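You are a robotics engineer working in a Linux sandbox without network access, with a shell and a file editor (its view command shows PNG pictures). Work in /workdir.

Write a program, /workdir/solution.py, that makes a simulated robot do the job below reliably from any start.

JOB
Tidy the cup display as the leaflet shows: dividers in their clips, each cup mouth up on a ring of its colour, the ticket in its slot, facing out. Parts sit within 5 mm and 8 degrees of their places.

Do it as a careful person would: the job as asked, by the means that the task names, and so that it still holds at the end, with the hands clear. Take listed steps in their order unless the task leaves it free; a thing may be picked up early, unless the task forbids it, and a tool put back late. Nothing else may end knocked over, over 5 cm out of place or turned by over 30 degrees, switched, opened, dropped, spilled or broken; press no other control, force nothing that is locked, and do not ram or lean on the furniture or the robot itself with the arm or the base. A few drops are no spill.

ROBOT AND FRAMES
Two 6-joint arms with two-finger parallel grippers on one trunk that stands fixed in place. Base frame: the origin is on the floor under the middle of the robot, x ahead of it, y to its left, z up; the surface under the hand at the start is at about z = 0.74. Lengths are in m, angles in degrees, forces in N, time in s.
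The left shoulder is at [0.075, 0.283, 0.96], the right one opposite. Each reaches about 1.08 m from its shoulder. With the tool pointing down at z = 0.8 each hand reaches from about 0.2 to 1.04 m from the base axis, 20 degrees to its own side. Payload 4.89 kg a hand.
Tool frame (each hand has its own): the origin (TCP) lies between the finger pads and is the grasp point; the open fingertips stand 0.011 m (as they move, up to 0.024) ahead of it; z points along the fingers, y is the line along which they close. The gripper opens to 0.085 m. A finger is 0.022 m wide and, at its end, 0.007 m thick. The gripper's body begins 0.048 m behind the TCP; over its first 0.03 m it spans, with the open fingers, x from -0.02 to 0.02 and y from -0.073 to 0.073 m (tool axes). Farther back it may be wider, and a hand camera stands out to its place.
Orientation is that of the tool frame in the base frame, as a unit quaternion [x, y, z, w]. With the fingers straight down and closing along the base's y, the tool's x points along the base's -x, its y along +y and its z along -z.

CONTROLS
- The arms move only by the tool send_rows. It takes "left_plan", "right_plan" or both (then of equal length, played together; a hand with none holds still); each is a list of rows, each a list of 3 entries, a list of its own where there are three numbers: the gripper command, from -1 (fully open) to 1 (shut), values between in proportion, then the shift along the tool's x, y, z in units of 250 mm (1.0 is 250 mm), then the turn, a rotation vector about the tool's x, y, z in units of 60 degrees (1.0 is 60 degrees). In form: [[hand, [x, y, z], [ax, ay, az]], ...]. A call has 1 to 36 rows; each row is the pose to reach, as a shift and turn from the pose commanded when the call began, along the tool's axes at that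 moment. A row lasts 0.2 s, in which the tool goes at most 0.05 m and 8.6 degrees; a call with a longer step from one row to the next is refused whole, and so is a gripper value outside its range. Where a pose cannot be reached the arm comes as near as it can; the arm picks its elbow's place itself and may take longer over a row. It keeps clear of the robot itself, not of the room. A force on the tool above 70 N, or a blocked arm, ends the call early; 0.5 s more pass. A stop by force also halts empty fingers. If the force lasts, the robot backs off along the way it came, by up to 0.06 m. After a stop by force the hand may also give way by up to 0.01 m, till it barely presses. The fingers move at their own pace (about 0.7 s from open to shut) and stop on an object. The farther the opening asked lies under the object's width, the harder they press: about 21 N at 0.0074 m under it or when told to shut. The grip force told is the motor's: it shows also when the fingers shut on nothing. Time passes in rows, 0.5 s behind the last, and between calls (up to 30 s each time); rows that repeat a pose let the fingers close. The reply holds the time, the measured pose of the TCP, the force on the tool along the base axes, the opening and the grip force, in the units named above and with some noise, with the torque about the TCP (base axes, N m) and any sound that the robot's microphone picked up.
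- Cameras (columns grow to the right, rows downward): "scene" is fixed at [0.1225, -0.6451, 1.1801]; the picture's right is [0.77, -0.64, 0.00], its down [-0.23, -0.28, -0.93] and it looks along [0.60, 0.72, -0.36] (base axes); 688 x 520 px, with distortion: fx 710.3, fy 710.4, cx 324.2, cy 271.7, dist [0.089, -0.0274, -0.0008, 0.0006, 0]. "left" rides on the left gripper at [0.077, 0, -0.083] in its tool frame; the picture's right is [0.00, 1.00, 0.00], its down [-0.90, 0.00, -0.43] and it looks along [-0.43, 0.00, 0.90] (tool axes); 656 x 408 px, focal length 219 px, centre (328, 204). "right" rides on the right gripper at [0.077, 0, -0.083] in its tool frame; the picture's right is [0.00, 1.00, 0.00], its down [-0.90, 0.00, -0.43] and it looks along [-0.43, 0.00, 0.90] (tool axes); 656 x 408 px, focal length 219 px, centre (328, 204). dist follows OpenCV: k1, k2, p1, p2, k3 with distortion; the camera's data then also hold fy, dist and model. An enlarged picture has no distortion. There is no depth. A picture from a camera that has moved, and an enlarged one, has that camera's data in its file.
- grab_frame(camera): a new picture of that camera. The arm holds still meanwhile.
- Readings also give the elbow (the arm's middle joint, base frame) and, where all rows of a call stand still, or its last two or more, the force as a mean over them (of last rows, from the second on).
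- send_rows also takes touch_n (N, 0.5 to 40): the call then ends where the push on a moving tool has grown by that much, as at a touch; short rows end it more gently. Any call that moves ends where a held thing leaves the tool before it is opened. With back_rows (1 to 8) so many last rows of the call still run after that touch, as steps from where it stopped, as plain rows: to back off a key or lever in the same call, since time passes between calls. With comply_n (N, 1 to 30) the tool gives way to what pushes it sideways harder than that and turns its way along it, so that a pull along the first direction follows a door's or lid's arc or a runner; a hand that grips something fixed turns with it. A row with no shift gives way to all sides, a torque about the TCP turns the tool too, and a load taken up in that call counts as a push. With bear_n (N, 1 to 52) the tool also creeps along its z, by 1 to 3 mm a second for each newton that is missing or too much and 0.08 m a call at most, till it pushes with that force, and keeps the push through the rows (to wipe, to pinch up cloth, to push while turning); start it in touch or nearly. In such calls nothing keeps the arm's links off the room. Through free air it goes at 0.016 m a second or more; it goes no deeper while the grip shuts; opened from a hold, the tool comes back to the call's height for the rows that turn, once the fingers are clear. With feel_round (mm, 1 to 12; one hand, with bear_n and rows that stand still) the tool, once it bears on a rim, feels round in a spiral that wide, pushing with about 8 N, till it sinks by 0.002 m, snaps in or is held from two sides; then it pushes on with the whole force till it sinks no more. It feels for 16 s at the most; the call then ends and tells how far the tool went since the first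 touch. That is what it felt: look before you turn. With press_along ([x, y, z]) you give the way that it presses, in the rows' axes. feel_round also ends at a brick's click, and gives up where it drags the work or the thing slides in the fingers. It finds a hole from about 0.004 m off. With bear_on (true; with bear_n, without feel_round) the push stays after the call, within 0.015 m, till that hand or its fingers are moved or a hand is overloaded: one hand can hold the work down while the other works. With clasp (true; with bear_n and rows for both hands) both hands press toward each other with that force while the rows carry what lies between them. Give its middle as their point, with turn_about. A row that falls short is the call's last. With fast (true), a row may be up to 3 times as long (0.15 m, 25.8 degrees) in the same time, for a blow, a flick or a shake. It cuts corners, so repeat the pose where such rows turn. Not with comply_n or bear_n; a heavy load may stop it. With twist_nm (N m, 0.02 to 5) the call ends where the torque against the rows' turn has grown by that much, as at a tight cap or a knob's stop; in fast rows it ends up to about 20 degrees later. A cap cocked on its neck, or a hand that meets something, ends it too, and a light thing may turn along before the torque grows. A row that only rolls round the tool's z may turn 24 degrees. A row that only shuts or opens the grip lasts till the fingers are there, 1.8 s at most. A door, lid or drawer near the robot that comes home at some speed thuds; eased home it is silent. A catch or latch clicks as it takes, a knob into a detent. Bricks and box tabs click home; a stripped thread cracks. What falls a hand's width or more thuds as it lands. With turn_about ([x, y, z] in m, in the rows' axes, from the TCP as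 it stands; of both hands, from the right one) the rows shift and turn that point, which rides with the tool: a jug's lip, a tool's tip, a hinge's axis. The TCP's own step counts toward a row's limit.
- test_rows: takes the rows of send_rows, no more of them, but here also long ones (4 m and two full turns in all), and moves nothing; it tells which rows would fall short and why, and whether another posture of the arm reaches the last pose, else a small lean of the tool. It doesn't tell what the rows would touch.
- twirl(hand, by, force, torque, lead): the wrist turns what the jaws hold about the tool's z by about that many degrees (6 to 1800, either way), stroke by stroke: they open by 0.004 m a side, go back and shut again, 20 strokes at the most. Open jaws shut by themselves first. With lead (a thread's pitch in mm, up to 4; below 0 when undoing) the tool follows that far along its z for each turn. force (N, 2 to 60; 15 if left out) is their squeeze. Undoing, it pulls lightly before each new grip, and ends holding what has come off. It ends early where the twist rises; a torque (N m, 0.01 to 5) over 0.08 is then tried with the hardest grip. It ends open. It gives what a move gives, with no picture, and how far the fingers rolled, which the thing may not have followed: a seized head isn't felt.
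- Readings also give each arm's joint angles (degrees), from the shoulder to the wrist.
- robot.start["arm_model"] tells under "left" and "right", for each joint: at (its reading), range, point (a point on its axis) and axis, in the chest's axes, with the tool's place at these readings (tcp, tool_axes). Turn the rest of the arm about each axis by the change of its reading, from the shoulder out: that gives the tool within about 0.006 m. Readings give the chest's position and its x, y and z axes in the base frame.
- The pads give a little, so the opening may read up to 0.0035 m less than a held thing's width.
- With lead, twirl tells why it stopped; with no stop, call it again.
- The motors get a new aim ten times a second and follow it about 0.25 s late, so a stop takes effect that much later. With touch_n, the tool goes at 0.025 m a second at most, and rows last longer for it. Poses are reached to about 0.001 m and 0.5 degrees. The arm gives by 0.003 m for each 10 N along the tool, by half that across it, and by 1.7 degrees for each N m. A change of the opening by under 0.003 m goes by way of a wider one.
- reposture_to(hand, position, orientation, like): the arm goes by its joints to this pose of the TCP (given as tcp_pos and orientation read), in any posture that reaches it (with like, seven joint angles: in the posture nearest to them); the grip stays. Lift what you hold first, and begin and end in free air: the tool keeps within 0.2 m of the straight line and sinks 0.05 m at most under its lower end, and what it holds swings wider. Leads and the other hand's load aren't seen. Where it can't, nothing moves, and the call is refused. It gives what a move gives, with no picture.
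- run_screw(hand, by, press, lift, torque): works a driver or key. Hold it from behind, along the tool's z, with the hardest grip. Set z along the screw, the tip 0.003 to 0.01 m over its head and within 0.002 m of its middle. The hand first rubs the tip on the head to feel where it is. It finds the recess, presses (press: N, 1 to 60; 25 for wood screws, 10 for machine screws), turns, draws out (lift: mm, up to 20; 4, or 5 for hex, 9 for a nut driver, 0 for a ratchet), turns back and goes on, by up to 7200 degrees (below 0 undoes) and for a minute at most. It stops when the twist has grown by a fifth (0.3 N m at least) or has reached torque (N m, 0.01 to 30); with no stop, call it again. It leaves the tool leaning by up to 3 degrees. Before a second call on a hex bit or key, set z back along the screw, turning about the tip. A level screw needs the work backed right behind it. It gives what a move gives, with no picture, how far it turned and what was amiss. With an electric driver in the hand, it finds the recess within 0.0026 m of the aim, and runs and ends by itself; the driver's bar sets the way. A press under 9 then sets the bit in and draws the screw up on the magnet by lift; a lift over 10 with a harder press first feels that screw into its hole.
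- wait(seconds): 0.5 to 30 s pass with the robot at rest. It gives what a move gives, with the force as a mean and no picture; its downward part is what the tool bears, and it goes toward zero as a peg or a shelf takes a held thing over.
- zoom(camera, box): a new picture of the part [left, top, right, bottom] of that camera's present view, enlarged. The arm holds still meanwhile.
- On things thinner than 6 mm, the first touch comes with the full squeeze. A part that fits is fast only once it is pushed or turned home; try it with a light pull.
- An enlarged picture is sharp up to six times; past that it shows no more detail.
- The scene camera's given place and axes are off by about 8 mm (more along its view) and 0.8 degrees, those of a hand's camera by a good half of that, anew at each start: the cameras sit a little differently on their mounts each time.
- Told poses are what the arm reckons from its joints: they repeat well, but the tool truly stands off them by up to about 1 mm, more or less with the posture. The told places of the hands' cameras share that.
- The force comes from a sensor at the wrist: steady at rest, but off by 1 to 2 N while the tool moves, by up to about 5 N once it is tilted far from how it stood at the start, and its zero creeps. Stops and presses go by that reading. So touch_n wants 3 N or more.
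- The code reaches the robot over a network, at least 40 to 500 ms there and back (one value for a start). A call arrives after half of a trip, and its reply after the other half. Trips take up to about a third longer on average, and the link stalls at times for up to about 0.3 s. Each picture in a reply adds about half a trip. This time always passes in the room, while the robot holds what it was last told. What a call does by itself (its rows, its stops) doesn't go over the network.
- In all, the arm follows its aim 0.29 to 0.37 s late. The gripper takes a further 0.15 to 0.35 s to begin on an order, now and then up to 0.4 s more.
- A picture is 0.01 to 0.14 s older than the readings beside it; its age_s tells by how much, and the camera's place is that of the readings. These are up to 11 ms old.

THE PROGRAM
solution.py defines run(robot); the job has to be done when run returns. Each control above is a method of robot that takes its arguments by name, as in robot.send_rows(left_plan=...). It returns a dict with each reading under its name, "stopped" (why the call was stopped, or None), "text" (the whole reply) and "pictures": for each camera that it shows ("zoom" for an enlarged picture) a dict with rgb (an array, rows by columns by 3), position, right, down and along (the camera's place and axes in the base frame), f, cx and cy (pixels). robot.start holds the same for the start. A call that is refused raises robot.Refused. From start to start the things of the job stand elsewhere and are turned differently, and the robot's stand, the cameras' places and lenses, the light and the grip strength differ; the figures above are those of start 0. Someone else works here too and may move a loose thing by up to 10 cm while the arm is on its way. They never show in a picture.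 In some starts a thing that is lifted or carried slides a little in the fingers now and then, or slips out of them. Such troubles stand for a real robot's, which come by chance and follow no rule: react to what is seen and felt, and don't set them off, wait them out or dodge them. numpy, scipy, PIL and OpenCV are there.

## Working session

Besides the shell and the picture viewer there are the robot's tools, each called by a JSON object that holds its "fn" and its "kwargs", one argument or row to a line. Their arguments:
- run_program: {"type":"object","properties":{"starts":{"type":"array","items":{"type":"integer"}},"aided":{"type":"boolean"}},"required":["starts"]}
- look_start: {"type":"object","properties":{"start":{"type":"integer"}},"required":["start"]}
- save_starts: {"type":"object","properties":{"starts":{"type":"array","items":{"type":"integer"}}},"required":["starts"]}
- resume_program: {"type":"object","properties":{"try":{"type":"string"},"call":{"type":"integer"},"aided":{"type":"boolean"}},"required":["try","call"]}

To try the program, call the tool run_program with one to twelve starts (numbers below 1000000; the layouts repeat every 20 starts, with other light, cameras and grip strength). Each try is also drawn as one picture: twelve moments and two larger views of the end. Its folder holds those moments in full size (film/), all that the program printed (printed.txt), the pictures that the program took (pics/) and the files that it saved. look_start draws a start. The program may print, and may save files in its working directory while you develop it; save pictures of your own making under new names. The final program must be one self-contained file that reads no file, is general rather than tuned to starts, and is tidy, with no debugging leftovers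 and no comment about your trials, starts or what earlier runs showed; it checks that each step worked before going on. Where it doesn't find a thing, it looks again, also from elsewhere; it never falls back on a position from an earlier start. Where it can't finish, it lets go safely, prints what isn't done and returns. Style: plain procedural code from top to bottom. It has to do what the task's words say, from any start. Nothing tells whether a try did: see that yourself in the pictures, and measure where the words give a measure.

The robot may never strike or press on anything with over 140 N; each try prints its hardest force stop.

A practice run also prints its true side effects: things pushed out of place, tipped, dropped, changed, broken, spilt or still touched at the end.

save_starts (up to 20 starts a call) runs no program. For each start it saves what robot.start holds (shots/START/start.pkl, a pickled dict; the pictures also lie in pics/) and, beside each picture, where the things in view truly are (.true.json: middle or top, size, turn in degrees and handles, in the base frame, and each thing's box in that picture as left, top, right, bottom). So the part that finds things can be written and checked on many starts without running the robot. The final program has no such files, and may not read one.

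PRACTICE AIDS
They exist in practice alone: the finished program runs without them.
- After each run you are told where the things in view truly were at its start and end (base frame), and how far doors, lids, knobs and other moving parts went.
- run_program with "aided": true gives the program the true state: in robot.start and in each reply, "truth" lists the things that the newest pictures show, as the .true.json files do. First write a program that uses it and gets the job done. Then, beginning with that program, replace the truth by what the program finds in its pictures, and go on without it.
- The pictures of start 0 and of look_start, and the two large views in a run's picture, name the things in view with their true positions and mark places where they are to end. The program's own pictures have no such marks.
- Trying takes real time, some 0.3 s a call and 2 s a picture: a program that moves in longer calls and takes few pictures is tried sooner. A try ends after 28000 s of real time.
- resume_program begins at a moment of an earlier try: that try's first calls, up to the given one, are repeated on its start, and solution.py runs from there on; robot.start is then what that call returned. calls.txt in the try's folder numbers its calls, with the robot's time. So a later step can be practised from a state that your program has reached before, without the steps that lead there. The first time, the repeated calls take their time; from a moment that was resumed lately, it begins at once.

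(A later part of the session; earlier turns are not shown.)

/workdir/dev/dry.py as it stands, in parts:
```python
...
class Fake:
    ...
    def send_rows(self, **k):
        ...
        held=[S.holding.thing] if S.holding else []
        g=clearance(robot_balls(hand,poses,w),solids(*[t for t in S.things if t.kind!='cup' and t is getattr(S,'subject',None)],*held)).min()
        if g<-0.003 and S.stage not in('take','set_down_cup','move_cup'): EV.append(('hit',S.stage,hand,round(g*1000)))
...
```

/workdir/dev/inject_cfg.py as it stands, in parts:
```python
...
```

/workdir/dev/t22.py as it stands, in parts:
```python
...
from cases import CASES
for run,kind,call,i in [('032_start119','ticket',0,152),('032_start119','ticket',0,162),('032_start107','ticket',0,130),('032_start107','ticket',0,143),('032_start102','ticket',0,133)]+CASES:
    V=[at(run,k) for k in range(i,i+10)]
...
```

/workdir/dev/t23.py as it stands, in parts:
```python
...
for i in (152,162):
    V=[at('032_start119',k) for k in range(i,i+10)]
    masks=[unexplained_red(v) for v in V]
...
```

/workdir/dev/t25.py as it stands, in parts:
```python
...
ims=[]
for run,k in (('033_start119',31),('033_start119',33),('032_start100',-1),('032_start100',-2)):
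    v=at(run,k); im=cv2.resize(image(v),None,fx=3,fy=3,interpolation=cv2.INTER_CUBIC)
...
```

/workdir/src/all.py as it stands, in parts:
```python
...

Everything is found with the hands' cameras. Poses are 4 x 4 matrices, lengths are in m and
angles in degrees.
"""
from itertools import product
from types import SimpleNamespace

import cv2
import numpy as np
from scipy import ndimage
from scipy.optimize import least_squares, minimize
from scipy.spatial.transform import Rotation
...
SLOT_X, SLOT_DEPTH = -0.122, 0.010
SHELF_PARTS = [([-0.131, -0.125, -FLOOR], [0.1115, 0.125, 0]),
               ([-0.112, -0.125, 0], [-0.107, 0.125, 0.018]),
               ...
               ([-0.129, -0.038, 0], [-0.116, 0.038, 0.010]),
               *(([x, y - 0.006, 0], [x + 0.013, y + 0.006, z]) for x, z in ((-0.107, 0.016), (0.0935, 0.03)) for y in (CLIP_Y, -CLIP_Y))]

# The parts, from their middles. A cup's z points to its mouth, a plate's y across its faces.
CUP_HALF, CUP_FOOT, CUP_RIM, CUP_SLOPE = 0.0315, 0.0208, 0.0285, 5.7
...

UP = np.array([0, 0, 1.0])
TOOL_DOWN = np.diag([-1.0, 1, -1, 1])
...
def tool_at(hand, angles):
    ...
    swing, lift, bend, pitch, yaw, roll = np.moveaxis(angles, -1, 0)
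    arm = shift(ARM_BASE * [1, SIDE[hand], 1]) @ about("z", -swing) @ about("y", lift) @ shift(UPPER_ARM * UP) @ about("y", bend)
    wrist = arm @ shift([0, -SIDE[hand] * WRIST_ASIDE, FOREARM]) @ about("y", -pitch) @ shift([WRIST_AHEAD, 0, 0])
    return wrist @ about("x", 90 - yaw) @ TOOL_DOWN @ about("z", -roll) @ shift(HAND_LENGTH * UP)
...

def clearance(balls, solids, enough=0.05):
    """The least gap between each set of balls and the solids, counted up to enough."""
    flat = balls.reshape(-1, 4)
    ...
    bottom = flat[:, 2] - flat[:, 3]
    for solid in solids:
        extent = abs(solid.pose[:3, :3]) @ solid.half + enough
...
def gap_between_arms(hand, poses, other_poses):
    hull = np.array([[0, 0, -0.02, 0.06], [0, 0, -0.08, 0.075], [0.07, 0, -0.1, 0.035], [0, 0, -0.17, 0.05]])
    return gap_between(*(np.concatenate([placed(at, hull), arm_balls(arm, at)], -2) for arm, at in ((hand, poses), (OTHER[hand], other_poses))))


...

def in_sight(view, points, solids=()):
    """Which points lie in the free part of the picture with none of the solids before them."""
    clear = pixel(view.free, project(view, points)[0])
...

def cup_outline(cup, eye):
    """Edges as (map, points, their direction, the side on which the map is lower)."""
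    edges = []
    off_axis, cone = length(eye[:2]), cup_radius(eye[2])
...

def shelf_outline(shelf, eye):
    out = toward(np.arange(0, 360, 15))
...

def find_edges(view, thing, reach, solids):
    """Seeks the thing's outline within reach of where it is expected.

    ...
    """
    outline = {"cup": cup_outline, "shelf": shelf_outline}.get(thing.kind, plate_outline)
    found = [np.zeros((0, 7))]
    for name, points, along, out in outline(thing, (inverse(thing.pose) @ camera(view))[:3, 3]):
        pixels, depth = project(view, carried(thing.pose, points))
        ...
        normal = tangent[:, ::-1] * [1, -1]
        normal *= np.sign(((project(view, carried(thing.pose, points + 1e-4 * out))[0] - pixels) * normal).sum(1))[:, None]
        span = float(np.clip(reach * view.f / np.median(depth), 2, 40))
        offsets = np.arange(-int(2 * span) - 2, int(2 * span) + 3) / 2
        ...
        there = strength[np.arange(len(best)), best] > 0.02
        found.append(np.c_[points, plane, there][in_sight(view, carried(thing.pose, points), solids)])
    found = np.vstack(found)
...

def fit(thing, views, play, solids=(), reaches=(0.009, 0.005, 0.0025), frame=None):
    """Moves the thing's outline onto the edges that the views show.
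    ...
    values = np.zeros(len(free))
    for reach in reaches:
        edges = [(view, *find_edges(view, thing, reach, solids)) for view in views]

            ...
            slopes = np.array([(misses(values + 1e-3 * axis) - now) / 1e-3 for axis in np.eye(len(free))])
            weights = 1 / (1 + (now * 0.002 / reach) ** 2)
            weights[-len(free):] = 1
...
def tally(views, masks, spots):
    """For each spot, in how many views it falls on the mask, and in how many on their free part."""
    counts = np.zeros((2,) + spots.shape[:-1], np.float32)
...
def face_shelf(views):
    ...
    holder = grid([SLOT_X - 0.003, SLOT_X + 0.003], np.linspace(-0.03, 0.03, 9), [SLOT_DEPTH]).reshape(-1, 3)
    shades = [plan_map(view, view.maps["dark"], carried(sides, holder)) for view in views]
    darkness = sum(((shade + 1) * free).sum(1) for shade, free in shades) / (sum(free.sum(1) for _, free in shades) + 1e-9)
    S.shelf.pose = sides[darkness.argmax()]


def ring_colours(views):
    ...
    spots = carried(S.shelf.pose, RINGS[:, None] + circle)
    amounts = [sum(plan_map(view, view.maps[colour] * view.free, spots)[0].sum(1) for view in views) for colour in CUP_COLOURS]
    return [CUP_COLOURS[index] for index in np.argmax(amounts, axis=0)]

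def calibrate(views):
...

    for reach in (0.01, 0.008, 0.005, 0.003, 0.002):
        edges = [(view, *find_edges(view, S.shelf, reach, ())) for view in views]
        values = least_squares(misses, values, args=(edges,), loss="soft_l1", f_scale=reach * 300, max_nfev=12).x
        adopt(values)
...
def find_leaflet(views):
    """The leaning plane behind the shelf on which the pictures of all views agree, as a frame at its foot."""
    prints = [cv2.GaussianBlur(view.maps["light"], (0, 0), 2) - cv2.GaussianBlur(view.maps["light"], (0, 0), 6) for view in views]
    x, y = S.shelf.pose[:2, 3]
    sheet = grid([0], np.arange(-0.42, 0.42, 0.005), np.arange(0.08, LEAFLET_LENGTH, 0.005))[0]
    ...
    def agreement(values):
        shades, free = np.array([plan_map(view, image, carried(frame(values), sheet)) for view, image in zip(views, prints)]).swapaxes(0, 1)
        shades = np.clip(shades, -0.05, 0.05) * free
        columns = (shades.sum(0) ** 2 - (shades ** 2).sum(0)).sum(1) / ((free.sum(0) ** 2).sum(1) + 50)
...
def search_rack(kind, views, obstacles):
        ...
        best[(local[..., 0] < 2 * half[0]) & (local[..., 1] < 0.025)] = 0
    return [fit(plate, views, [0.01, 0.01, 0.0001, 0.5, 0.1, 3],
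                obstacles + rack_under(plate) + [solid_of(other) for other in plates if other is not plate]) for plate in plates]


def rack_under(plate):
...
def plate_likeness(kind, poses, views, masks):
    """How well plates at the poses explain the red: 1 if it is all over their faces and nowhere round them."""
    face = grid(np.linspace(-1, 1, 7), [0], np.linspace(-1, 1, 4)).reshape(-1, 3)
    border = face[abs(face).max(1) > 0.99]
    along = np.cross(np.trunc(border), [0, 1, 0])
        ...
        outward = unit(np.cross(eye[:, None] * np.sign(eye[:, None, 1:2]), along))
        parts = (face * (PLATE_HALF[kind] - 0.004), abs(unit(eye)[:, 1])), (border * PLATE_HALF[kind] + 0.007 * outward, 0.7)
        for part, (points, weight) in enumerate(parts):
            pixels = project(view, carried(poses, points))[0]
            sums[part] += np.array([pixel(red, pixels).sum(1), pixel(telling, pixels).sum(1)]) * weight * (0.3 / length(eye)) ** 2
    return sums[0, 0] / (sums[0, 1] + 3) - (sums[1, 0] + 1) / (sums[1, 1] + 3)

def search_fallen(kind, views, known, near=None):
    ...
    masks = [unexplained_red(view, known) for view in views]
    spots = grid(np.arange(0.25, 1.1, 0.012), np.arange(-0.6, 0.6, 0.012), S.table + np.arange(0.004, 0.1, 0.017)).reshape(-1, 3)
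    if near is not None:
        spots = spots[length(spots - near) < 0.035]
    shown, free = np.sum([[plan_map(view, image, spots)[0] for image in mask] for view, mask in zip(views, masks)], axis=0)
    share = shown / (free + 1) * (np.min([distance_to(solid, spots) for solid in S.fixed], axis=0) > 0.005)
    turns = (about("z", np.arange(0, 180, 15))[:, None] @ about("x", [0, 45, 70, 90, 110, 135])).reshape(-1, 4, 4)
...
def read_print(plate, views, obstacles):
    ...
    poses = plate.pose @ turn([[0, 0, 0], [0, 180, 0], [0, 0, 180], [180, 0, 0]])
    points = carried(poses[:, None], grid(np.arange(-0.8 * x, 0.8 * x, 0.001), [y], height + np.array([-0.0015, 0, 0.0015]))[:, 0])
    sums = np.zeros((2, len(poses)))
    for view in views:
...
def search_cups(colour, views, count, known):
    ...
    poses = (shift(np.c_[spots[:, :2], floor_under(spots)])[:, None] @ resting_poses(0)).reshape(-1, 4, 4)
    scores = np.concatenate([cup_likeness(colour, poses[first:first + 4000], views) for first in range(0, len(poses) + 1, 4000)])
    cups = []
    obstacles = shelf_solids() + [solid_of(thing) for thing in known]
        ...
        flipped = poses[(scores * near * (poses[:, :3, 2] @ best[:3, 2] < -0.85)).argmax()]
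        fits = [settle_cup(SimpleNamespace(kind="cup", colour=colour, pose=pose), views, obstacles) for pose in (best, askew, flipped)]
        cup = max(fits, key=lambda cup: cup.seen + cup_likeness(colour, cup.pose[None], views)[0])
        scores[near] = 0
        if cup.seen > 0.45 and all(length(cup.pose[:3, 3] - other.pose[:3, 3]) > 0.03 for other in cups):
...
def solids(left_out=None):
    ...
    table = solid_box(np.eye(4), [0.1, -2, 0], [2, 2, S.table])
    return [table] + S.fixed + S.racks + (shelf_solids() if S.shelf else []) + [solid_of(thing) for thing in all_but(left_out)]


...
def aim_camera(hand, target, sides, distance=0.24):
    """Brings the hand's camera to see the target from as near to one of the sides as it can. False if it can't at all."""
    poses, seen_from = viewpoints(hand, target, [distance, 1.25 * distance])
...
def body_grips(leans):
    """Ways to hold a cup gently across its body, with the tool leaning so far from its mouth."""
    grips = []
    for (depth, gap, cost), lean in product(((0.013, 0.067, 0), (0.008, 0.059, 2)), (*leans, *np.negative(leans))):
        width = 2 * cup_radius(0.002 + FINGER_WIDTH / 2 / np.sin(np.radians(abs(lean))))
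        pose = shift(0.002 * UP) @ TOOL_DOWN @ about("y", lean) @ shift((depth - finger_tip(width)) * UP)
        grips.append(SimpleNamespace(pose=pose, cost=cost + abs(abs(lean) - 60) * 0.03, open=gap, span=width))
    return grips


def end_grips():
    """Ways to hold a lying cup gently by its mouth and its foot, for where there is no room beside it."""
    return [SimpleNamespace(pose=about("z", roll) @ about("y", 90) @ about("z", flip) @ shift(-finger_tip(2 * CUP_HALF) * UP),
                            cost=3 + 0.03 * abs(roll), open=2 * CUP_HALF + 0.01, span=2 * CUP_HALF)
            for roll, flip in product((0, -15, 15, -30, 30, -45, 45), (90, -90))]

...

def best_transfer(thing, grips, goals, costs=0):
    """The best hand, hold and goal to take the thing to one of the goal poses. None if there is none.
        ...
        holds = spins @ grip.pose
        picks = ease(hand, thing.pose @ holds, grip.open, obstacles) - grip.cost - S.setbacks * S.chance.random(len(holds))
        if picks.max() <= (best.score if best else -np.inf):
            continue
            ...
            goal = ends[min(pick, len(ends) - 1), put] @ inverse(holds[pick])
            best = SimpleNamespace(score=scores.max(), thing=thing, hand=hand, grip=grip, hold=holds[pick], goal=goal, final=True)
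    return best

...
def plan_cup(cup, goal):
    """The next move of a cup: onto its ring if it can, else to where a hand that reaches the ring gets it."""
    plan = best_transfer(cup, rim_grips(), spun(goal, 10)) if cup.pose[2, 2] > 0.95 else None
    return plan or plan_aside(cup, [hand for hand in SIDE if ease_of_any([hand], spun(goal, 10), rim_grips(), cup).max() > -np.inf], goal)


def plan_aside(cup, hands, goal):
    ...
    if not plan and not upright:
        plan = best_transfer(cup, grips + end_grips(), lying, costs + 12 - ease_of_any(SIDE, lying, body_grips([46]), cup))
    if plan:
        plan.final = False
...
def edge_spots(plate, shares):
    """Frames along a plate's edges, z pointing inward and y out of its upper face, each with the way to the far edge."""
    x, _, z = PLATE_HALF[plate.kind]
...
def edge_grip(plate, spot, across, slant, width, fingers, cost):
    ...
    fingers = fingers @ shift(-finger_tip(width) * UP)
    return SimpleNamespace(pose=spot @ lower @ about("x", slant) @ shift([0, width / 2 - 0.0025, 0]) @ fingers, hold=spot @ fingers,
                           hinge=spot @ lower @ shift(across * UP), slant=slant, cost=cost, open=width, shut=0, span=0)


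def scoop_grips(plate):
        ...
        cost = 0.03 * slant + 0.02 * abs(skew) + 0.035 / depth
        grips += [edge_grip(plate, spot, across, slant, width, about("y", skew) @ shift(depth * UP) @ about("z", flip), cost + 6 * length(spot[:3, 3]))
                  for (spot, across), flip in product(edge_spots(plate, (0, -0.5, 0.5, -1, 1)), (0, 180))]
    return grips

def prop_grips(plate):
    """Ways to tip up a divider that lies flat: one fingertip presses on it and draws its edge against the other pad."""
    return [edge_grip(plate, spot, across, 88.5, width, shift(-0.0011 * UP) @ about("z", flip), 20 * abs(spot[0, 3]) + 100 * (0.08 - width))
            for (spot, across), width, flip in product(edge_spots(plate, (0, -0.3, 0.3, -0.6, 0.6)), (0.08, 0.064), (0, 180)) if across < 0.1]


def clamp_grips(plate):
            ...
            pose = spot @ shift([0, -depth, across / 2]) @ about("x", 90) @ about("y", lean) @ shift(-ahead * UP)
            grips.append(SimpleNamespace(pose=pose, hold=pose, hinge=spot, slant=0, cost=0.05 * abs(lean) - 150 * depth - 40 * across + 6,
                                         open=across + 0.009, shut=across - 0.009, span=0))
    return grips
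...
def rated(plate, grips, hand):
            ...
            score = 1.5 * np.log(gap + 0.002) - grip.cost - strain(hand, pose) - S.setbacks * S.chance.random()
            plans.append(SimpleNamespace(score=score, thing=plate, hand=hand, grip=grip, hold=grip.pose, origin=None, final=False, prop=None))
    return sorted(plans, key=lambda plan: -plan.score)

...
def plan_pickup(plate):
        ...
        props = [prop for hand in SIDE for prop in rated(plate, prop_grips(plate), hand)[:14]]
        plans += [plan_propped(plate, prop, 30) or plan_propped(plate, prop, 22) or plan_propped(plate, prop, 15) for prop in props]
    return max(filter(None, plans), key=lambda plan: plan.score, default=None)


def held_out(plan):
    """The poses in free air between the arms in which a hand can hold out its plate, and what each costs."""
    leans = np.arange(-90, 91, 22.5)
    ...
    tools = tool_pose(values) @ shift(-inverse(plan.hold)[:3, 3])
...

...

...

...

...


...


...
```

```bash
cd /workdir && cp -r src src_034 && cat > /tmp/e.py <<'EOF'
import sys,re; sys.path.insert(0,'/workdir/tools')
from sub import *
sub(P1,'''Everything is found with the hands' cameras. Poses are 4 x 4 matrices, lengths are in m and
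angles in degrees.
"""''','''Everything is found with the hands' cameras. Poses are 4 x 4 matrices, lengths are in m and
angles in degrees. These plain records are passed about:

thing  a cup or a plate (divider or ticket): its kind, colour and pose
solid  a box or a cone that is to be kept clear of, or that may hide something
view   a picture, as maps of light and colour, with the pose of the tool that took it
grip   a way to hold a thing: the tool's pose in the thing's frame and the fingers' openings
plan   a thing, a hand, a grip, the hold as it really is, and the goal that the thing is to go to
S      all that is known of the robot and the table at present
"""''')
sub(P1,'''               *(([x, y - 0.006, 0], [x + 0.013, y + 0.006, z]) for x, z in ((-0.107, 0.016), (0.0935, 0.03)) for y in (CLIP_Y, -CLIP_Y))]
''','''               *(([x, y - 0.006, 0], [x + 0.013, y + 0.006, z])
                 for x, z in ((-0.107, 0.016), (0.0935, 0.03)) for y in (CLIP_Y, -CLIP_Y))]
''')
sub(P1,'''SHELF_PARTS = [(''','''# Its parts as boxes: floor, front wall, back wall, ticket holder and the four clips.
SHELF_PARTS = [(''')
sub(P1,'''    arm = shift(ARM_BASE * [1, SIDE[hand], 1]) @ about("z", -swing) @ about("y", lift) @ shift(UPPER_ARM * UP) @ about("y", bend)
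    wrist = arm @''','''    shoulder = shift(ARM_BASE * [1, SIDE[hand], 1]) @ about("z", -swing) @ about("y", lift)
    elbow = shoulder @ shift(UPPER_ARM * UP) @ about("y", bend)
    wrist = elbow @''')
sub(P1,'''    return gap_between(*(np.concatenate([placed(at, hull), arm_balls(arm, at)], -2) for arm, at in ((hand, poses), (OTHER[hand], other_poses))))
''','''    return gap_between(np.concatenate([placed(poses, hull), arm_balls(hand, poses)], -2),
                       np.concatenate([placed(other_poses, hull), arm_balls(OTHER[hand], other_poses)], -2))
''')
sub(P1,'''def clearance(balls, solids, enough=0.05):
    """The least gap between each set of balls and the solids, counted up to enough."""''','''def clearance(balls, obstacles, enough=0.05):
    """The least gap between each set of balls and the obstacles, counted up to enough."""''')
sub(P1,'for solid in solids:','for solid in obstacles:')
sub(P2,'''def in_sight(view, points, solids=()):
    """Which points lie in the free part of the picture with none of the solids before them."""''','''def in_sight(view, points, obstacles):
    """Which points lie in the free part of the picture with none of the obstacles before them."""''')
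sub(P2,'for solid in solids:','for solid in obstacles:')
sub(P2,'def find_edges(view, thing, reach, solids):','def find_edges(view, thing, margin, obstacles):')
sub(P2,"Seeks the thing's outline within reach of where it is expected.","Seeks the thing's outline within the margin of where it is expected.")
sub(P2,'np.clip(reach * view.f','np.clip(margin * view.f')
sub(P2,'carried(thing.pose, points), solids)])','carried(thing.pose, points), obstacles)])')
sub(P2,'def fit(thing, views, play, solids=(), reaches=(0.009, 0.005, 0.0025), frame=None):','def fit(thing, views, play, obstacles=(), margins=(0.009, 0.005, 0.0025), frame=None):')
sub(P2,'''    for reach in reaches:
        edges = [(view, *find_edges(view, thing, reach, solids)) for view in views]''','''    for margin in margins:
        edges = [(view, *find_edges(view, thing, margin, obstacles)) for view in views]''')
sub(P2,'0.002 / reach)','0.002 / margin)')
sub(P2,'''    for reach in (0.01, 0.008, 0.005, 0.003, 0.002):
        edges = [(view, *find_edges(view, S.shelf, reach, ())) for view in views]''','''    for margin in (0.01, 0.008, 0.005, 0.003, 0.002):
        edges = [(view, *find_edges(view, S.shelf, margin, ())) for view in views]''')
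sub(P2,'f_scale=reach * 300','f_scale=margin * 300')
for P in (P2,P4):
    s=open(P).read(); open(P,'w').write(s.replace('reaches=(','margins=('))
sub(P4,'''hiding(None), reaches)
            for reaches in''','''hiding(None), margins)
            for margins in''')
sub(P2,'''def cup_outline(cup, eye):
    """Edges as (map, points, their direction, the side on which the map is lower)."""
''','''def cup_outline(cup, eye):
''')
sub(P2,'''def shelf_outline(shelf, eye):''','''def rings_outline():''')
sub(P2,'''def find_edges(''','''def outline(thing, view):
    """The edges that the view should show, as (map, points, their direction, the side on which the map is lower)."""
    if thing.kind == "shelf":
        return rings_outline()
    eye = (inverse(thing.pose) @ camera(view))[:3, 3]
    return cup_outline(thing, eye) if thing.kind == "cup" else plate_outline(thing, eye)


def find_edges(''')
sub(P2,'''    outline = {"cup": cup_outline, "shelf": shelf_outline}.get(thing.kind, plate_outline)
''','')
sub(P2,'in outline(thing, (inverse(thing.pose) @ camera(view))[:3, 3]):','in outline(thing, view):')
sub(P2,'''        normal *= np.sign(((project(view, carried(thing.pose, points + 1e-4 * out))[0] - pixels) * normal).sum(1))[:, None]
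''','''        outward = project(view, carried(thing.pose, points + 1e-4 * out))[0] - pixels
        normal *= np.sign((outward * normal).sum(1))[:, None]
''')
sub(P2,'''    shades = [plan_map(view, view.maps["dark"], carried(sides, holder)) for view in views]
    darkness = sum(((shade + 1) * free).sum(1) for shade, free in shades) / (sum(free.sum(1) for _, free in shades) + 1e-9)
    S.shelf.pose = sides[darkness.argmax()]
''','''    darkness, free = tally(views, [view.maps["dark"] + 1 for view in views], carried(sides, holder)).sum(-1)
    S.shelf.pose = sides[(darkness / (free + 1e-9)).argmax()]
''')
sub(P2,'''    """For each spot, in how many views it falls on the mask, and in how many on their free part."""''','''    """For each spot, the sum of what the masks show there, and in how many views it falls on their free part."""''')
sub(P2,'''    amounts = [sum(plan_map(view, view.maps[colour] * view.free, spots)[0].sum(1) for view in views) for colour in CUP_COLOURS]
''','''    amounts = [tally(views, [view.maps[colour] for view in views], spots)[0].sum(1) for colour in CUP_COLOURS]
''')
sub(P2,'''    prints = [cv2.GaussianBlur(view.maps["light"], (0, 0), 2) - cv2.GaussianBlur(view.maps["light"], (0, 0), 6) for view in views]
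''','''    lights = [view.maps["light"] for view in views]
    prints = [cv2.GaussianBlur(light, (0, 0), 2) - cv2.GaussianBlur(light, (0, 0), 6) for light in lights]
''')
sub(P2,'''        shades, free = np.array([plan_map(view, image, carried(frame(values), sheet)) for view, image in zip(views, prints)]).swapaxes(0, 1)
''','''        spots = carried(frame(values), sheet)
        shades, free = np.array([plan_map(view, image, spots) for view, image in zip(views, prints)]).swapaxes(0, 1)
''')
sub(P2,'''    return [fit(plate, views, [0.01, 0.01, 0.0001, 0.5, 0.1, 3],
                obstacles + rack_under(plate) + [solid_of(other) for other in plates if other is not plate]) for plate in plates]
''','''    return [fit(plate, views, [0.01, 0.01, 0.0001, 0.5, 0.1, 3],
                obstacles + rack_under(plate) + [solid_of(other) for other in plates if other is not plate])
            for plate in plates]
''')
sub(P2,'''        parts = (face * (PLATE_HALF[kind] - 0.004), abs(unit(eye)[:, 1])), (border * PLATE_HALF[kind] + 0.007 * outward, 0.7)
        for part, (points, weight) in enumerate(parts):
            pixels = project(view, carried(poses, points))[0]
            sums[part] += np.array([pixel(red, pixels).sum(1), pixel(telling, pixels).sum(1)]) * weight * (0.3 / length(eye)) ** 2
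''','''        parts = (face * (half - 0.004), abs(unit(eye)[:, 1])), (border * half + 0.007 * outward, 0.7)
        for part, (points, weight) in enumerate(parts):
            pixels = project(view, carried(poses, points))[0]
            counts = np.array([pixel(red, pixels), pixel(telling, pixels)]).sum(-1)
            sums[part] += counts * weight * (0.3 / length(eye)) ** 2
''')
sub(P2,'''    face = grid(np.linspace(-1, 1, 7), [0], np.linspace(-1, 1, 4)).reshape(-1, 3)
''','''    half, face = PLATE_HALF[kind], grid(np.linspace(-1, 1, 7), [0], np.linspace(-1, 1, 4)).reshape(-1, 3)
''')
sub(P2,'''    spots = grid(np.arange(0.25, 1.1, 0.012), np.arange(-0.6, 0.6, 0.012), S.table + np.arange(0.004, 0.1, 0.017)).reshape(-1, 3)
''','''    heights = S.table + np.arange(0.004, 0.1, 0.017)
    spots = grid(np.arange(0.25, 1.1, 0.012), np.arange(-0.6, 0.6, 0.012), heights).reshape(-1, 3)
''')
sub(P2,'''    shown, free = np.sum([[plan_map(view, image, spots)[0] for image in mask] for view, mask in zip(views, masks)], axis=0)
''','''    shown, free = (tally(views, images, spots)[0] for images in zip(*masks))
''')
sub(P2,'''    points = carried(poses[:, None], grid(np.arange(-0.8 * x, 0.8 * x, 0.001), [y], height + np.array([-0.0015, 0, 0.0015]))[:, 0])
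''','''    line = grid(np.arange(-0.8 * x, 0.8 * x, 0.001), [y], height + np.array([-0.0015, 0, 0.0015]))[:, 0]
    points = carried(poses[:, None], line)
''')
sub(P2,'''    scores = np.concatenate([cup_likeness(colour, poses[first:first + 4000], views) for first in range(0, len(poses) + 1, 4000)])
''','''    scores = np.concatenate([cup_likeness(colour, some, views) for some in np.array_split(poses, len(poses) // 4000 + 1)])
'''.replace('    scores = np.concatenate([cup_likeness(colour, some, views) for some in np.array_split(poses, len(poses) // 4000 + 1)])\n','    batches = np.array_split(poses, len(poses) // 4000 + 1)\n    scores = np.concatenate([cup_likeness(colour, batch, views) for batch in batches])\n'))
sub(P2,'''        fits = [settle_cup(SimpleNamespace(kind="cup", colour=colour, pose=pose), views, obstacles) for pose in (best, askew, flipped)]
''','''        fits = [settle_cup(SimpleNamespace(kind="cup", colour=colour, pose=pose), views, obstacles)
                for pose in (best, askew, flipped)]
''')
sub(P3,'''    return [table] + S.fixed + S.racks + (shelf_solids() if S.shelf else []) + [solid_of(thing) for thing in all_but(left_out)]
''','''    shelf = shelf_solids() if S.shelf else []
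    return [table] + S.fixed + S.racks + shelf + [solid_of(thing) for thing in all_but(left_out)]
''')
sub(P3,'''"""Brings the hand's camera to see the target from as near to one of the sides as it can. False if it can't at all."""''','''"""Brings the hand's camera to see the target from as near to one of the sides as it can. False if it can't."""''')
sub(P3,'''    return [SimpleNamespace(pose=about("z", roll) @ about("y", 90) @ about("z", flip) @ shift(-finger_tip(2 * CUP_HALF) * UP),
                            cost=3 + 0.03 * abs(roll), open=2 * CUP_HALF + 0.01, span=2 * CUP_HALF)
''','''    span = 2 * CUP_HALF
    return [SimpleNamespace(pose=about("z", roll) @ about("y", 90) @ about("z", flip) @ shift(-finger_tip(span) * UP),
                            cost=3 + 0.03 * abs(roll), open=span + 0.01, span=span)
''')
sub(P3,'''        picks = ease(hand, thing.pose @ holds, grip.open, obstacles) - grip.cost - S.setbacks * S.chance.random(len(holds))
''','''        shake = S.setbacks * S.chance.random(len(holds))
        picks = ease(hand, thing.pose @ holds, grip.open, obstacles) - grip.cost - shake
''')
sub(P3,'''            best = SimpleNamespace(score=scores.max(), thing=thing, hand=hand, grip=grip, hold=holds[pick], goal=goal, final=True)
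''','''            best = new_plan(thing, hand, grip, scores.max())
            best.hold, best.goal, best.final = holds[pick], goal, True
''')
sub(P3,'''def best_transfer(''','''def new_plan(thing, hand, grip, score=0):
    """origin is where the thing can be put back, final whether the goal is its place, prop the other hand's part."""
    return SimpleNamespace(thing=thing, hand=hand, grip=grip, hold=grip.pose, score=score,
                           goal=None, origin=None, final=False, prop=None)


def best_transfer(''')
sub(P3,'''    plan = best_transfer(cup, rim_grips(), spun(goal, 10)) if cup.pose[2, 2] > 0.95 else None
    return plan or plan_aside(cup, [hand for hand in SIDE if ease_of_any([hand], spun(goal, 10), rim_grips(), cup).max() > -np.inf], goal)
''','''    goals = spun(goal, 10)
    plan = best_transfer(cup, rim_grips(), goals) if cup.pose[2, 2] > 0.95 else None
    if plan:
        return plan
    hands = [hand for hand in SIDE if ease_of_any([hand], goals, rim_grips(), cup).max() > -np.inf]
    return plan_aside(cup, hands, goal)
''')
sub(P3,'''        plan = best_transfer(cup, grips + end_grips(), lying, costs + 12 - ease_of_any(SIDE, lying, body_grips([46]), cup))
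''','''        next_time = ease_of_any(SIDE, lying, body_grips([46]), cup)
        plan = best_transfer(cup, grips + end_grips(), lying, costs + 12 - next_time)
''')
sub(P3,'''"""Frames along a plate's edges, z pointing inward and y out of its upper face, each with the way to the far edge."""''','''"""Frames along a plate's edges, z inward and y out of its upper face, each with the way to the far edge."""''')
sub(P3,'''    return SimpleNamespace(pose=spot @ lower @ about("x", slant) @ shift([0, width / 2 - 0.0025, 0]) @ fingers, hold=spot @ fingers,
                           hinge=spot @ lower @ shift(across * UP), slant=slant, cost=cost, open=width, shut=0, span=0)
''','''    pose = spot @ lower @ about("x", slant) @ shift([0, width / 2 - 0.0025, 0]) @ fingers
    return SimpleNamespace(pose=pose, hold=spot @ fingers, hinge=spot @ lower @ shift(across * UP), slant=slant,
                           cost=cost, open=width, shut=0, span=0)
''')
sub(P3,'''        grips += [edge_grip(plate, spot, across, slant, width, about("y", skew) @ shift(depth * UP) @ about("z", flip), cost + 6 * length(spot[:3, 3]))
                  for (spot, across), flip in product(edge_spots(plate, (0, -0.5, 0.5, -1, 1)), (0, 180))]
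''','''        for (spot, across), flip in product(edge_spots(plate, (0, -0.5, 0.5, -1, 1)), (0, 180)):
            fingers = about("y", skew) @ shift(depth * UP) @ about("z", flip)
            grips.append(edge_grip(plate, spot, across, slant, width, fingers, cost + 6 * length(spot[:3, 3])))
''')
sub(P3,'''    return [edge_grip(plate, spot, across, 88.5, width, shift(-0.0011 * UP) @ about("z", flip), 20 * abs(spot[0, 3]) + 100 * (0.08 - width))
            for (spot, across), width, flip in product(edge_spots(plate, (0, -0.3, 0.3, -0.6, 0.6)), (0.08, 0.064), (0, 180)) if across < 0.1]
''','''    grips = []
    for (spot, across), width, flip in product(edge_spots(plate, (0, -0.3, 0.3, -0.6, 0.6)), (0.08, 0.064), (0, 180)):
        if across < 0.1:
            cost = 20 * abs(spot[0, 3]) + 100 * (0.08 - width)
            grips.append(edge_grip(plate, spot, across, 88.5, width, shift(-0.0011 * UP) @ about("z", flip), cost))
    return grips
''')
sub(P3,'''            grips.append(SimpleNamespace(pose=pose, hold=pose, hinge=spot, slant=0, cost=0.05 * abs(lean) - 150 * depth - 40 * across + 6,
''','''            cost = 0.05 * abs(lean) - 150 * depth - 40 * across + 6
            grips.append(SimpleNamespace(pose=pose, hold=pose, hinge=spot, slant=0, cost=cost,
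''')
sub(P3,'''            plans.append(SimpleNamespace(score=score, thing=plate, hand=hand, grip=grip, hold=grip.pose, origin=None, final=False, prop=None))
''','''            plans.append(new_plan(plate, hand, grip, score))
''')
sub(P3,'''        plans += [plan_propped(plate, prop, 30) or plan_propped(plate, prop, 22) or plan_propped(plate, prop, 15) for prop in props]
''','''        plans += [plan_propped(plate, prop, 30) or plan_propped(plate, prop, 22) or plan_propped(plate, prop, 15)
                  for prop in props]
''')
sub(P3,'''    leans = np.arange(-90, 91, 22.5)
    values = grid([0.46, 0.58], [-0.12, 0, 0.12], S.table + np.array([0.28, 0.38]), leans, leans, np.arange(0, 360, 30)).reshape(-1, 6)
''','''    heights, leans = S.table + np.array([0.28, 0.38]), np.arange(-90, 91, 22.5)
    values = grid([0.46, 0.58], [-0.12, 0, 0.12], heights, leans, leans, np.arange(0, 360, 30)).reshape(-1, 6)
''')
sub(P3,'''"""Aims the plan at the goal that suits its hold best, and tells how well. Only a pinch near the top's middle will do."""''','''"""Aims the plan at the goal that suits its hold best, and tells how well. It takes a pinch at the plate's top."""''')
sub(P3,'''    scores = ease(plan.hand, goals @ plan.hold, plan.grip.open, solids(plan.thing)) - 0.002 * abs(roll_of(plan.hand, goals @ plan.hold))
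''','''    ends = goals @ plan.hold
    scores = ease(plan.hand, ends, plan.grip.open, solids(plan.thing)) - 0.002 * abs(roll_of(plan.hand, ends))
''')
sub(P3,'''def plan_handover(plan, goals):
    """Ways for the other hand to take the held plate, by its top if it can, each with a pose for that. The best come first."""''','''def handover_grips(kind):
    """Ways to pinch any edge of a plate in free air."""
    longer = shift((PLATE_HALF[kind] @ [1, 0, -1]) * UP)
    edges = [(about("y", angle), (0, -0.4, 0.4)) for angle in (0, 180)]
    edges += [(about("y", angle) @ longer, [0]) for angle in (90, -90)]
    return [SimpleNamespace(**vars(grip) | {"pose": edge @ grip.pose @ about("z", flip)})
            for edge, shares in edges for grip in plate_grips(kind, shares) for flip in (0, 180)]


def plan_handover(plan, goals):
    """Plans for the other hand to take the held plate, by its top if it can, each with a pose. The best come first."""''')
sub(P3,'''    longer = shift((PLATE_HALF[plate.kind] @ [1, 0, -1]) * UP)
    edges = [(np.eye(4), (0, -0.4, 0.4)), (about("y", 180), (0, -0.4, 0.4)), (about("y", 90) @ longer, [0]), (about("y", -90) @ longer, [0])]
    for grip, edge, flip in ((grip, edge, flip) for edge, shares in edges for grip in plate_grips(plate.kind, shares) for flip in (0, 180)):
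        grip = SimpleNamespace(**vars(grip) | {"pose": edge @ grip.pose @ about("z", flip)})
''','''    for grip in handover_grips(plate.kind):
''')
sub(P3,'taking = SimpleNamespace(thing=plate, hand=taker, grip=grip, hold=grip.pose, origin=None, final=False)','taking = new_plan(plate, taker, grip)')
sub(P4,'''        spots = [(-0.3, 0.02, 0.25, 0), (-0.1, 0.03, 0.2, 0), (0.03, 0.2, 0.2, 60), (-0.15, 0.45, 0.28, 60), (0.1, 0.45, 0.33, 0)]
''','''        spots = [(-0.3, 0.02, 0.25, 0), (-0.1, 0.03, 0.2, 0), (0.03, 0.2, 0.2, 60), (-0.15, 0.45, 0.28, 60),
                 (0.1, 0.45, 0.33, 0)]
''')
sub(P4,'''        if wanted and plate.seen > 0.55 and all(length(plate.pose[:2, 3] - thing.pose[:2, 3]) > 0.02 for thing in S.things):
''','''        new = all(length(plate.pose[:2, 3] - thing.pose[:2, 3]) > 0.02 for thing in S.things)
        if wanted and new and plate.seen > 0.55:
''')
sub(P4,'''"""Bounds the work by the leaflet and by where parts have been; whatever lies to either side is to be passed over."""''','''"""Bounds the work by the leaflet and by where parts have been; what lies to either side is to be passed over."""''')
sub(P4,'''    rings = [SimpleNamespace(kind="cup", colour=colour, spot=shift(ring + CUP_HALF * UP)) for ring, colour in zip(RINGS, S.ring_colours)]
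''','''    rings = [SimpleNamespace(kind="cup", colour=colour, spot=shift(ring + CUP_HALF * UP))
             for ring, colour in zip(RINGS, S.ring_colours)]
''')
sub(P4,'''    return (abs(off[:3, 3]) < [0.0035, 0.005, 0.003]).all() and abs(off[2, 0]) < 0.05 and facing > np.cos(np.radians(7.5))
''','''    close = (abs(off[:3, 3]) < [0.0035, 0.005, 0.003]).all()
    return close and abs(off[2, 0]) < 0.05 and facing > np.cos(np.radians(7.5))
''')
sub(P4,'''    return [cup for cup in S.things if cup.kind == "cup" and clearance(balls, [solid_of(cup)]) < 0.001 and not seated(cup)]
''','''    return [cup for cup in cups_but(None) if clearance(balls, [solid_of(cup)]) < 0.001 and not seated(cup)]
''')
sub(P4,'''def hiding(thing):''','''def cups_but(thing):
    return [other for other in all_but(thing) if other.kind == "cup"]


def hiding(thing):''')
sub(P4,'''    for cup in S.things:
        if cup is not left_out and cup.kind == "cup" and length(''','''    for cup in cups_but(left_out):
        if length(''')
sub(P4,'''        cups = [(distance_to(solid_of(thing), cup.pose[:3, 3]), cup) for cup in S.things if cup.kind == "cup" and cup is not thing]
''','''        cups = [(distance_to(solid_of(thing), cup.pose[:3, 3]), cup) for cup in cups_but(thing)]
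''')
sub(P4,'''hiding(plate), margins=(0.014, 0.008, 0.004, 0.0025), frame=tool(hand))''','''hiding(plate), SLIDE_MARGINS, tool(hand))''')
sub(P1,'''UP = np.array''','''# How far from its expected outline the edges of a held plate are sought, round by round.
SLIDE_MARGINS = (0.014, 0.008, 0.004, 0.0025)

UP = np.array''')
sub(P4,'''"""Looks at the plate from a little way back, then goes to it along the fingers' line. The other hand may hold it."""''','''"""Looks at the plate from a way back, then goes to it along the fingers' line. The other hand may hold it."""''')
sub(P4,'''    found = fit_plate(plate, views, hiding(plate), [0.002, 0.002, 0.002, 3, 1, 1] if held else [0.0001, 0, 0.0001, 0, 0, 0])
''','''    found = fit_plate(plate, views, hiding(plate), [0.002, 0.002, 0.002, 3, 1, 1] if held else np.zeros(6))
''')
sub(P4,'''    arc = shift((plate.pose @ swung(grip, np.linspace(0, grip.slant, 8)[1:]) @ spot - tool(hand)[:, 3])[:, :3]) @ tool(hand)
''','''    swings = plate.pose @ swung(grip, np.linspace(0, grip.slant, 8)[1:])
    arc = shift((swings @ spot - tool(hand)[:, 3])[:, :3]) @ tool(hand)
''')
sub(P4,'''        guesses = [SimpleNamespace(kind=plate.kind, pose=tool(hand) @ about("y", angle) @ inverse(plan.hold)) for angle in (0, -8, 8, -16, 16)]
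        found = max((fit(guess, views, [0.004, 0.001, 0.006, 2, 5, 2], margins=(0.014, 0.008, 0.004, 0.0025), frame=tool(hand))
                     for guess in guesses), key=lambda found: found.seen)
''','''        guesses = [SimpleNamespace(kind=plate.kind, pose=pose)
                   for pose in tool(hand) @ about("y", [0, -8, 8, -16, 16]) @ inverse(plan.hold)]
        fits = [fit(guess, views, [0.004, 0.001, 0.006, 2, 5, 2], (), SLIDE_MARGINS, tool(hand)) for guess in guesses]
        found = max(fits, key=lambda found: found.seen)
''')
sub(P4,'''"""Makes the next move toward filling a place of the first of the steps. Stray cups are cleared away before all else."""''','''"""Makes the next move toward filling a place of the first of the steps. Stray cups are cleared away first."""''')
EOF
python3 /tmp/e.py; tools/build.sh; awk 'length>120 {print FILENAME":"FNR": "$0}' src/p*.py; python3 tools/lint.py src/all.py; sed -i "s/solids(\*\[t for t in S.things if t.kind!='cup' and t is getattr(S,'subject',None)\],\*held)/solids(held[0] if held else getattr(S,'subject',None))/" dev/dry.py; sed -n 8,20p dev/dry.py | cut -c1-200
```

```text
2020 solution.py
shadows gripper_balls {'x', 'z'}
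shadows thing_balls {'y', 'x', 'z'}
shadows find_leaflet {'y', 'x'}
shadows read_print {'y', 'x'}
shadows cup_likeness {'z'}
shadows settle_cup {'y', 'x', 'z'}
shadows edge_spots {'x', 'z'}
shadows table_views {'y', 'x'}
shadows find_shelf {'y', 'x'}
shadows mark_off {'y', 'x'}
shadows places {'y'}
unused set()
        assert 1<=len(rows)<=36
        T=tool(hand); poses=np.array([T@shift(np.array(r[1])*0.25)@turn(np.array(r[2])*60) for r in rows])
        prev=np.concatenate([T[None],poses[:-1]]); d=inverse(prev)@poses
        assert length(d[:,:3,3]).max()<0.0501 and length(rotation_of(d)).max()<8.6, 'long row'
        w=(1-rows[-1][0])/2*OPEN
        if not reaches(hand,poses,-5).all(): EV.append(('reach',A.S.stage,hand,posture(hand,poses[~reaches(hand,poses,-5)][0])[0].round().tolist()))
        held=[S.holding.thing] if S.holding else []
        g=clearance(robot_balls(hand,poses,w),solids(held[0] if held else getattr(S,'subject',None))).min()
        if g<-0.003 and S.stage not in('take','set_down_cup','move_cup'): EV.append(('hit',S.stage,hand,round(g*1000)))
        g=gap_between(robot_balls(hand,poses,w),robot_balls(OTHER[hand],tool(OTHER[hand]),opening(OTHER[hand]))).min()
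        if g<0.005: EV.append(('self',S.stage,hand,round(g*1000)))
        r=dict(S.reading); r['stopped']=None
        r[hand+'_tcp_pos']=poses[-1][:3,3]; r[hand+'_orientation']=Rotation.from_matrix(poses[-1][:3,:3]).as_quat(); r[hand+'_gripper_width']=max(w,0.003)
```

```bash
cd /workdir/dev; cat > t29.py <<'EOF'
from off import *
import off
for run in ('032_start100','032_start107','032_start119','032_start104'):
    L=log(run); n=next(k for k,e in enumerate(L) if e['stage'] not in ('','shelf_views','table_views'))
    end=pickle.loads(L[n]['state'])
    V=load(run,n); S.fixed=[]
    close=[v for v in V if v.stage=='shelf_views']; wide=[v for v in V if v.stage=='table_views']
    S.shelf=max([s for s in map(search_shelf,V[:2]) if s],key=lambda s:s.likeness); face_shelf(V[:2])
    c=calibrate(close); face_shelf(close); S.ring_colours=ring_colours(close); S.leaflet=find_leaflet(close+wide); ok=take_stock(close+wide)
    T=truths(V)
    print(run,n,round(c,2),ok,S.ring_colours==end['ring_colours'],abs(S.shelf.pose-end['shelf'].pose).max().round(5),abs(S.leaflet-end['leaflet']).max().round(5),
          [(round(t.seen,2),min(round(length(t.pose[:3,3]-u['centre'])*1000,1) for u in T)) for t in S.things].__repr__().replace('np.float64',''),flush=True)
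    off._L.clear()
EOF
python3 t29.py & timeout 560 python3 dry.py 2>&1 | tail -20 | cut -c1-200; wait
```

```text
032_start100 22 0.25 True True 0.0 0.0 [((0.95), (1.0)), ((0.88), (1.1)), ((0.95), (1.3)), ((0.85), (0.6)), ((0.75), (1.2)), ((0.81), (1.0)), ((0.92), (0.9)), ((0.81), (0.8)), ((0.94), (0.4)), ((0.79), (1.4)), ((0.81), (1.2)), ((0.91), (1.0))]
025_start0 divider ok ['hand_over'] 2
025_start2 divider ok ['prop_up', 'hand_over'] 3
026_start1 divider ok ['prop_up', 'hand_over'] 5
026_start3 divider ok [] 1
026_start4 divider ok [] 1
026_start5 divider ok ['prop_up', 'hand_over'] 8
026_start6 divider ok ['take'] 0
026_start7 divider ok ['prop_up', 'hand_over'] 8
026_start8 divider ok [] 1
026_start9 divider ok ['hand_over'] 3
026_start10 divider ok ['prop_up', 'hand_over'] 2
026_start19 divider ok [] 1
026_start1 ticket ok ['hand_over'] 2
026_start4 ticket ok ['hand_over'] 2
026_start7 ticket ok [('hit', 'pick_up', 'left', -7)] 1
026_start9 ticket ok ['move_cup', 'take', 'move_cup', 'take', 'hand_over'] 4
026_start19 ticket ok ['move_cup', 'take', 'hand_over', ('self', 'hand_over', 'left', 5), 'hand_over'] 3
032_start107 32 0.16 True True 0.0 0.00129 [((0.96), (0.8)), ((0.9), (0.4)), ((1.0), (0.2)), ((0.8), (0.4)), ((0.92), (0.9)), ((0.61), (0.6)), ((0.92), (1.0)), ((0.77), (0.5)), ((0.96), (0.8)), ((0.88), (0.2)), ((0.76), (0.4)), ((0.88), (0.7))]
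032_start119 22 0.15 True True 0.0 0.0 [((0.97), (0.4)), ((0.92), (0.4)), ((0.76), (0.7)), ((0.84), (0.6)), ((0.73), (0.6)), ((0.94), (0.7)), ((0.94), (0.6)), ((0.83), (0.8)), ((0.91), (0.6)), ((0.86), (0.4)), ((0.8), (1.0)), ((0.92), (0.7))]
032_start104 22 0.24 True True 0.0 0.0 [((0.9), (0.7)), ((0.89), (1.5)), ((0.98), (0.9)), ((0.82), (1.1)), ((0.66), (1.3)), ((0.77), (2.0)), ((0.9), (1.8)), ((0.79), (0.9)), ((0.92), (1.3)), ((0.85), (1.6)), ((0.8), (1.0)), ((0.91), (1.4))]
```

```bash
cd /workdir; cp -r src src_034b; tools/build.sh dev/wrap.py dev/spies.py dev/inject.py dev/inject_cfg.py dev/run_full.py; df -h /workdir | tail -1; du -sh runs
```

```text
2153 solution.py
/dev/vda        252G  7.6G   74G  10% /
6.2G	runs
```

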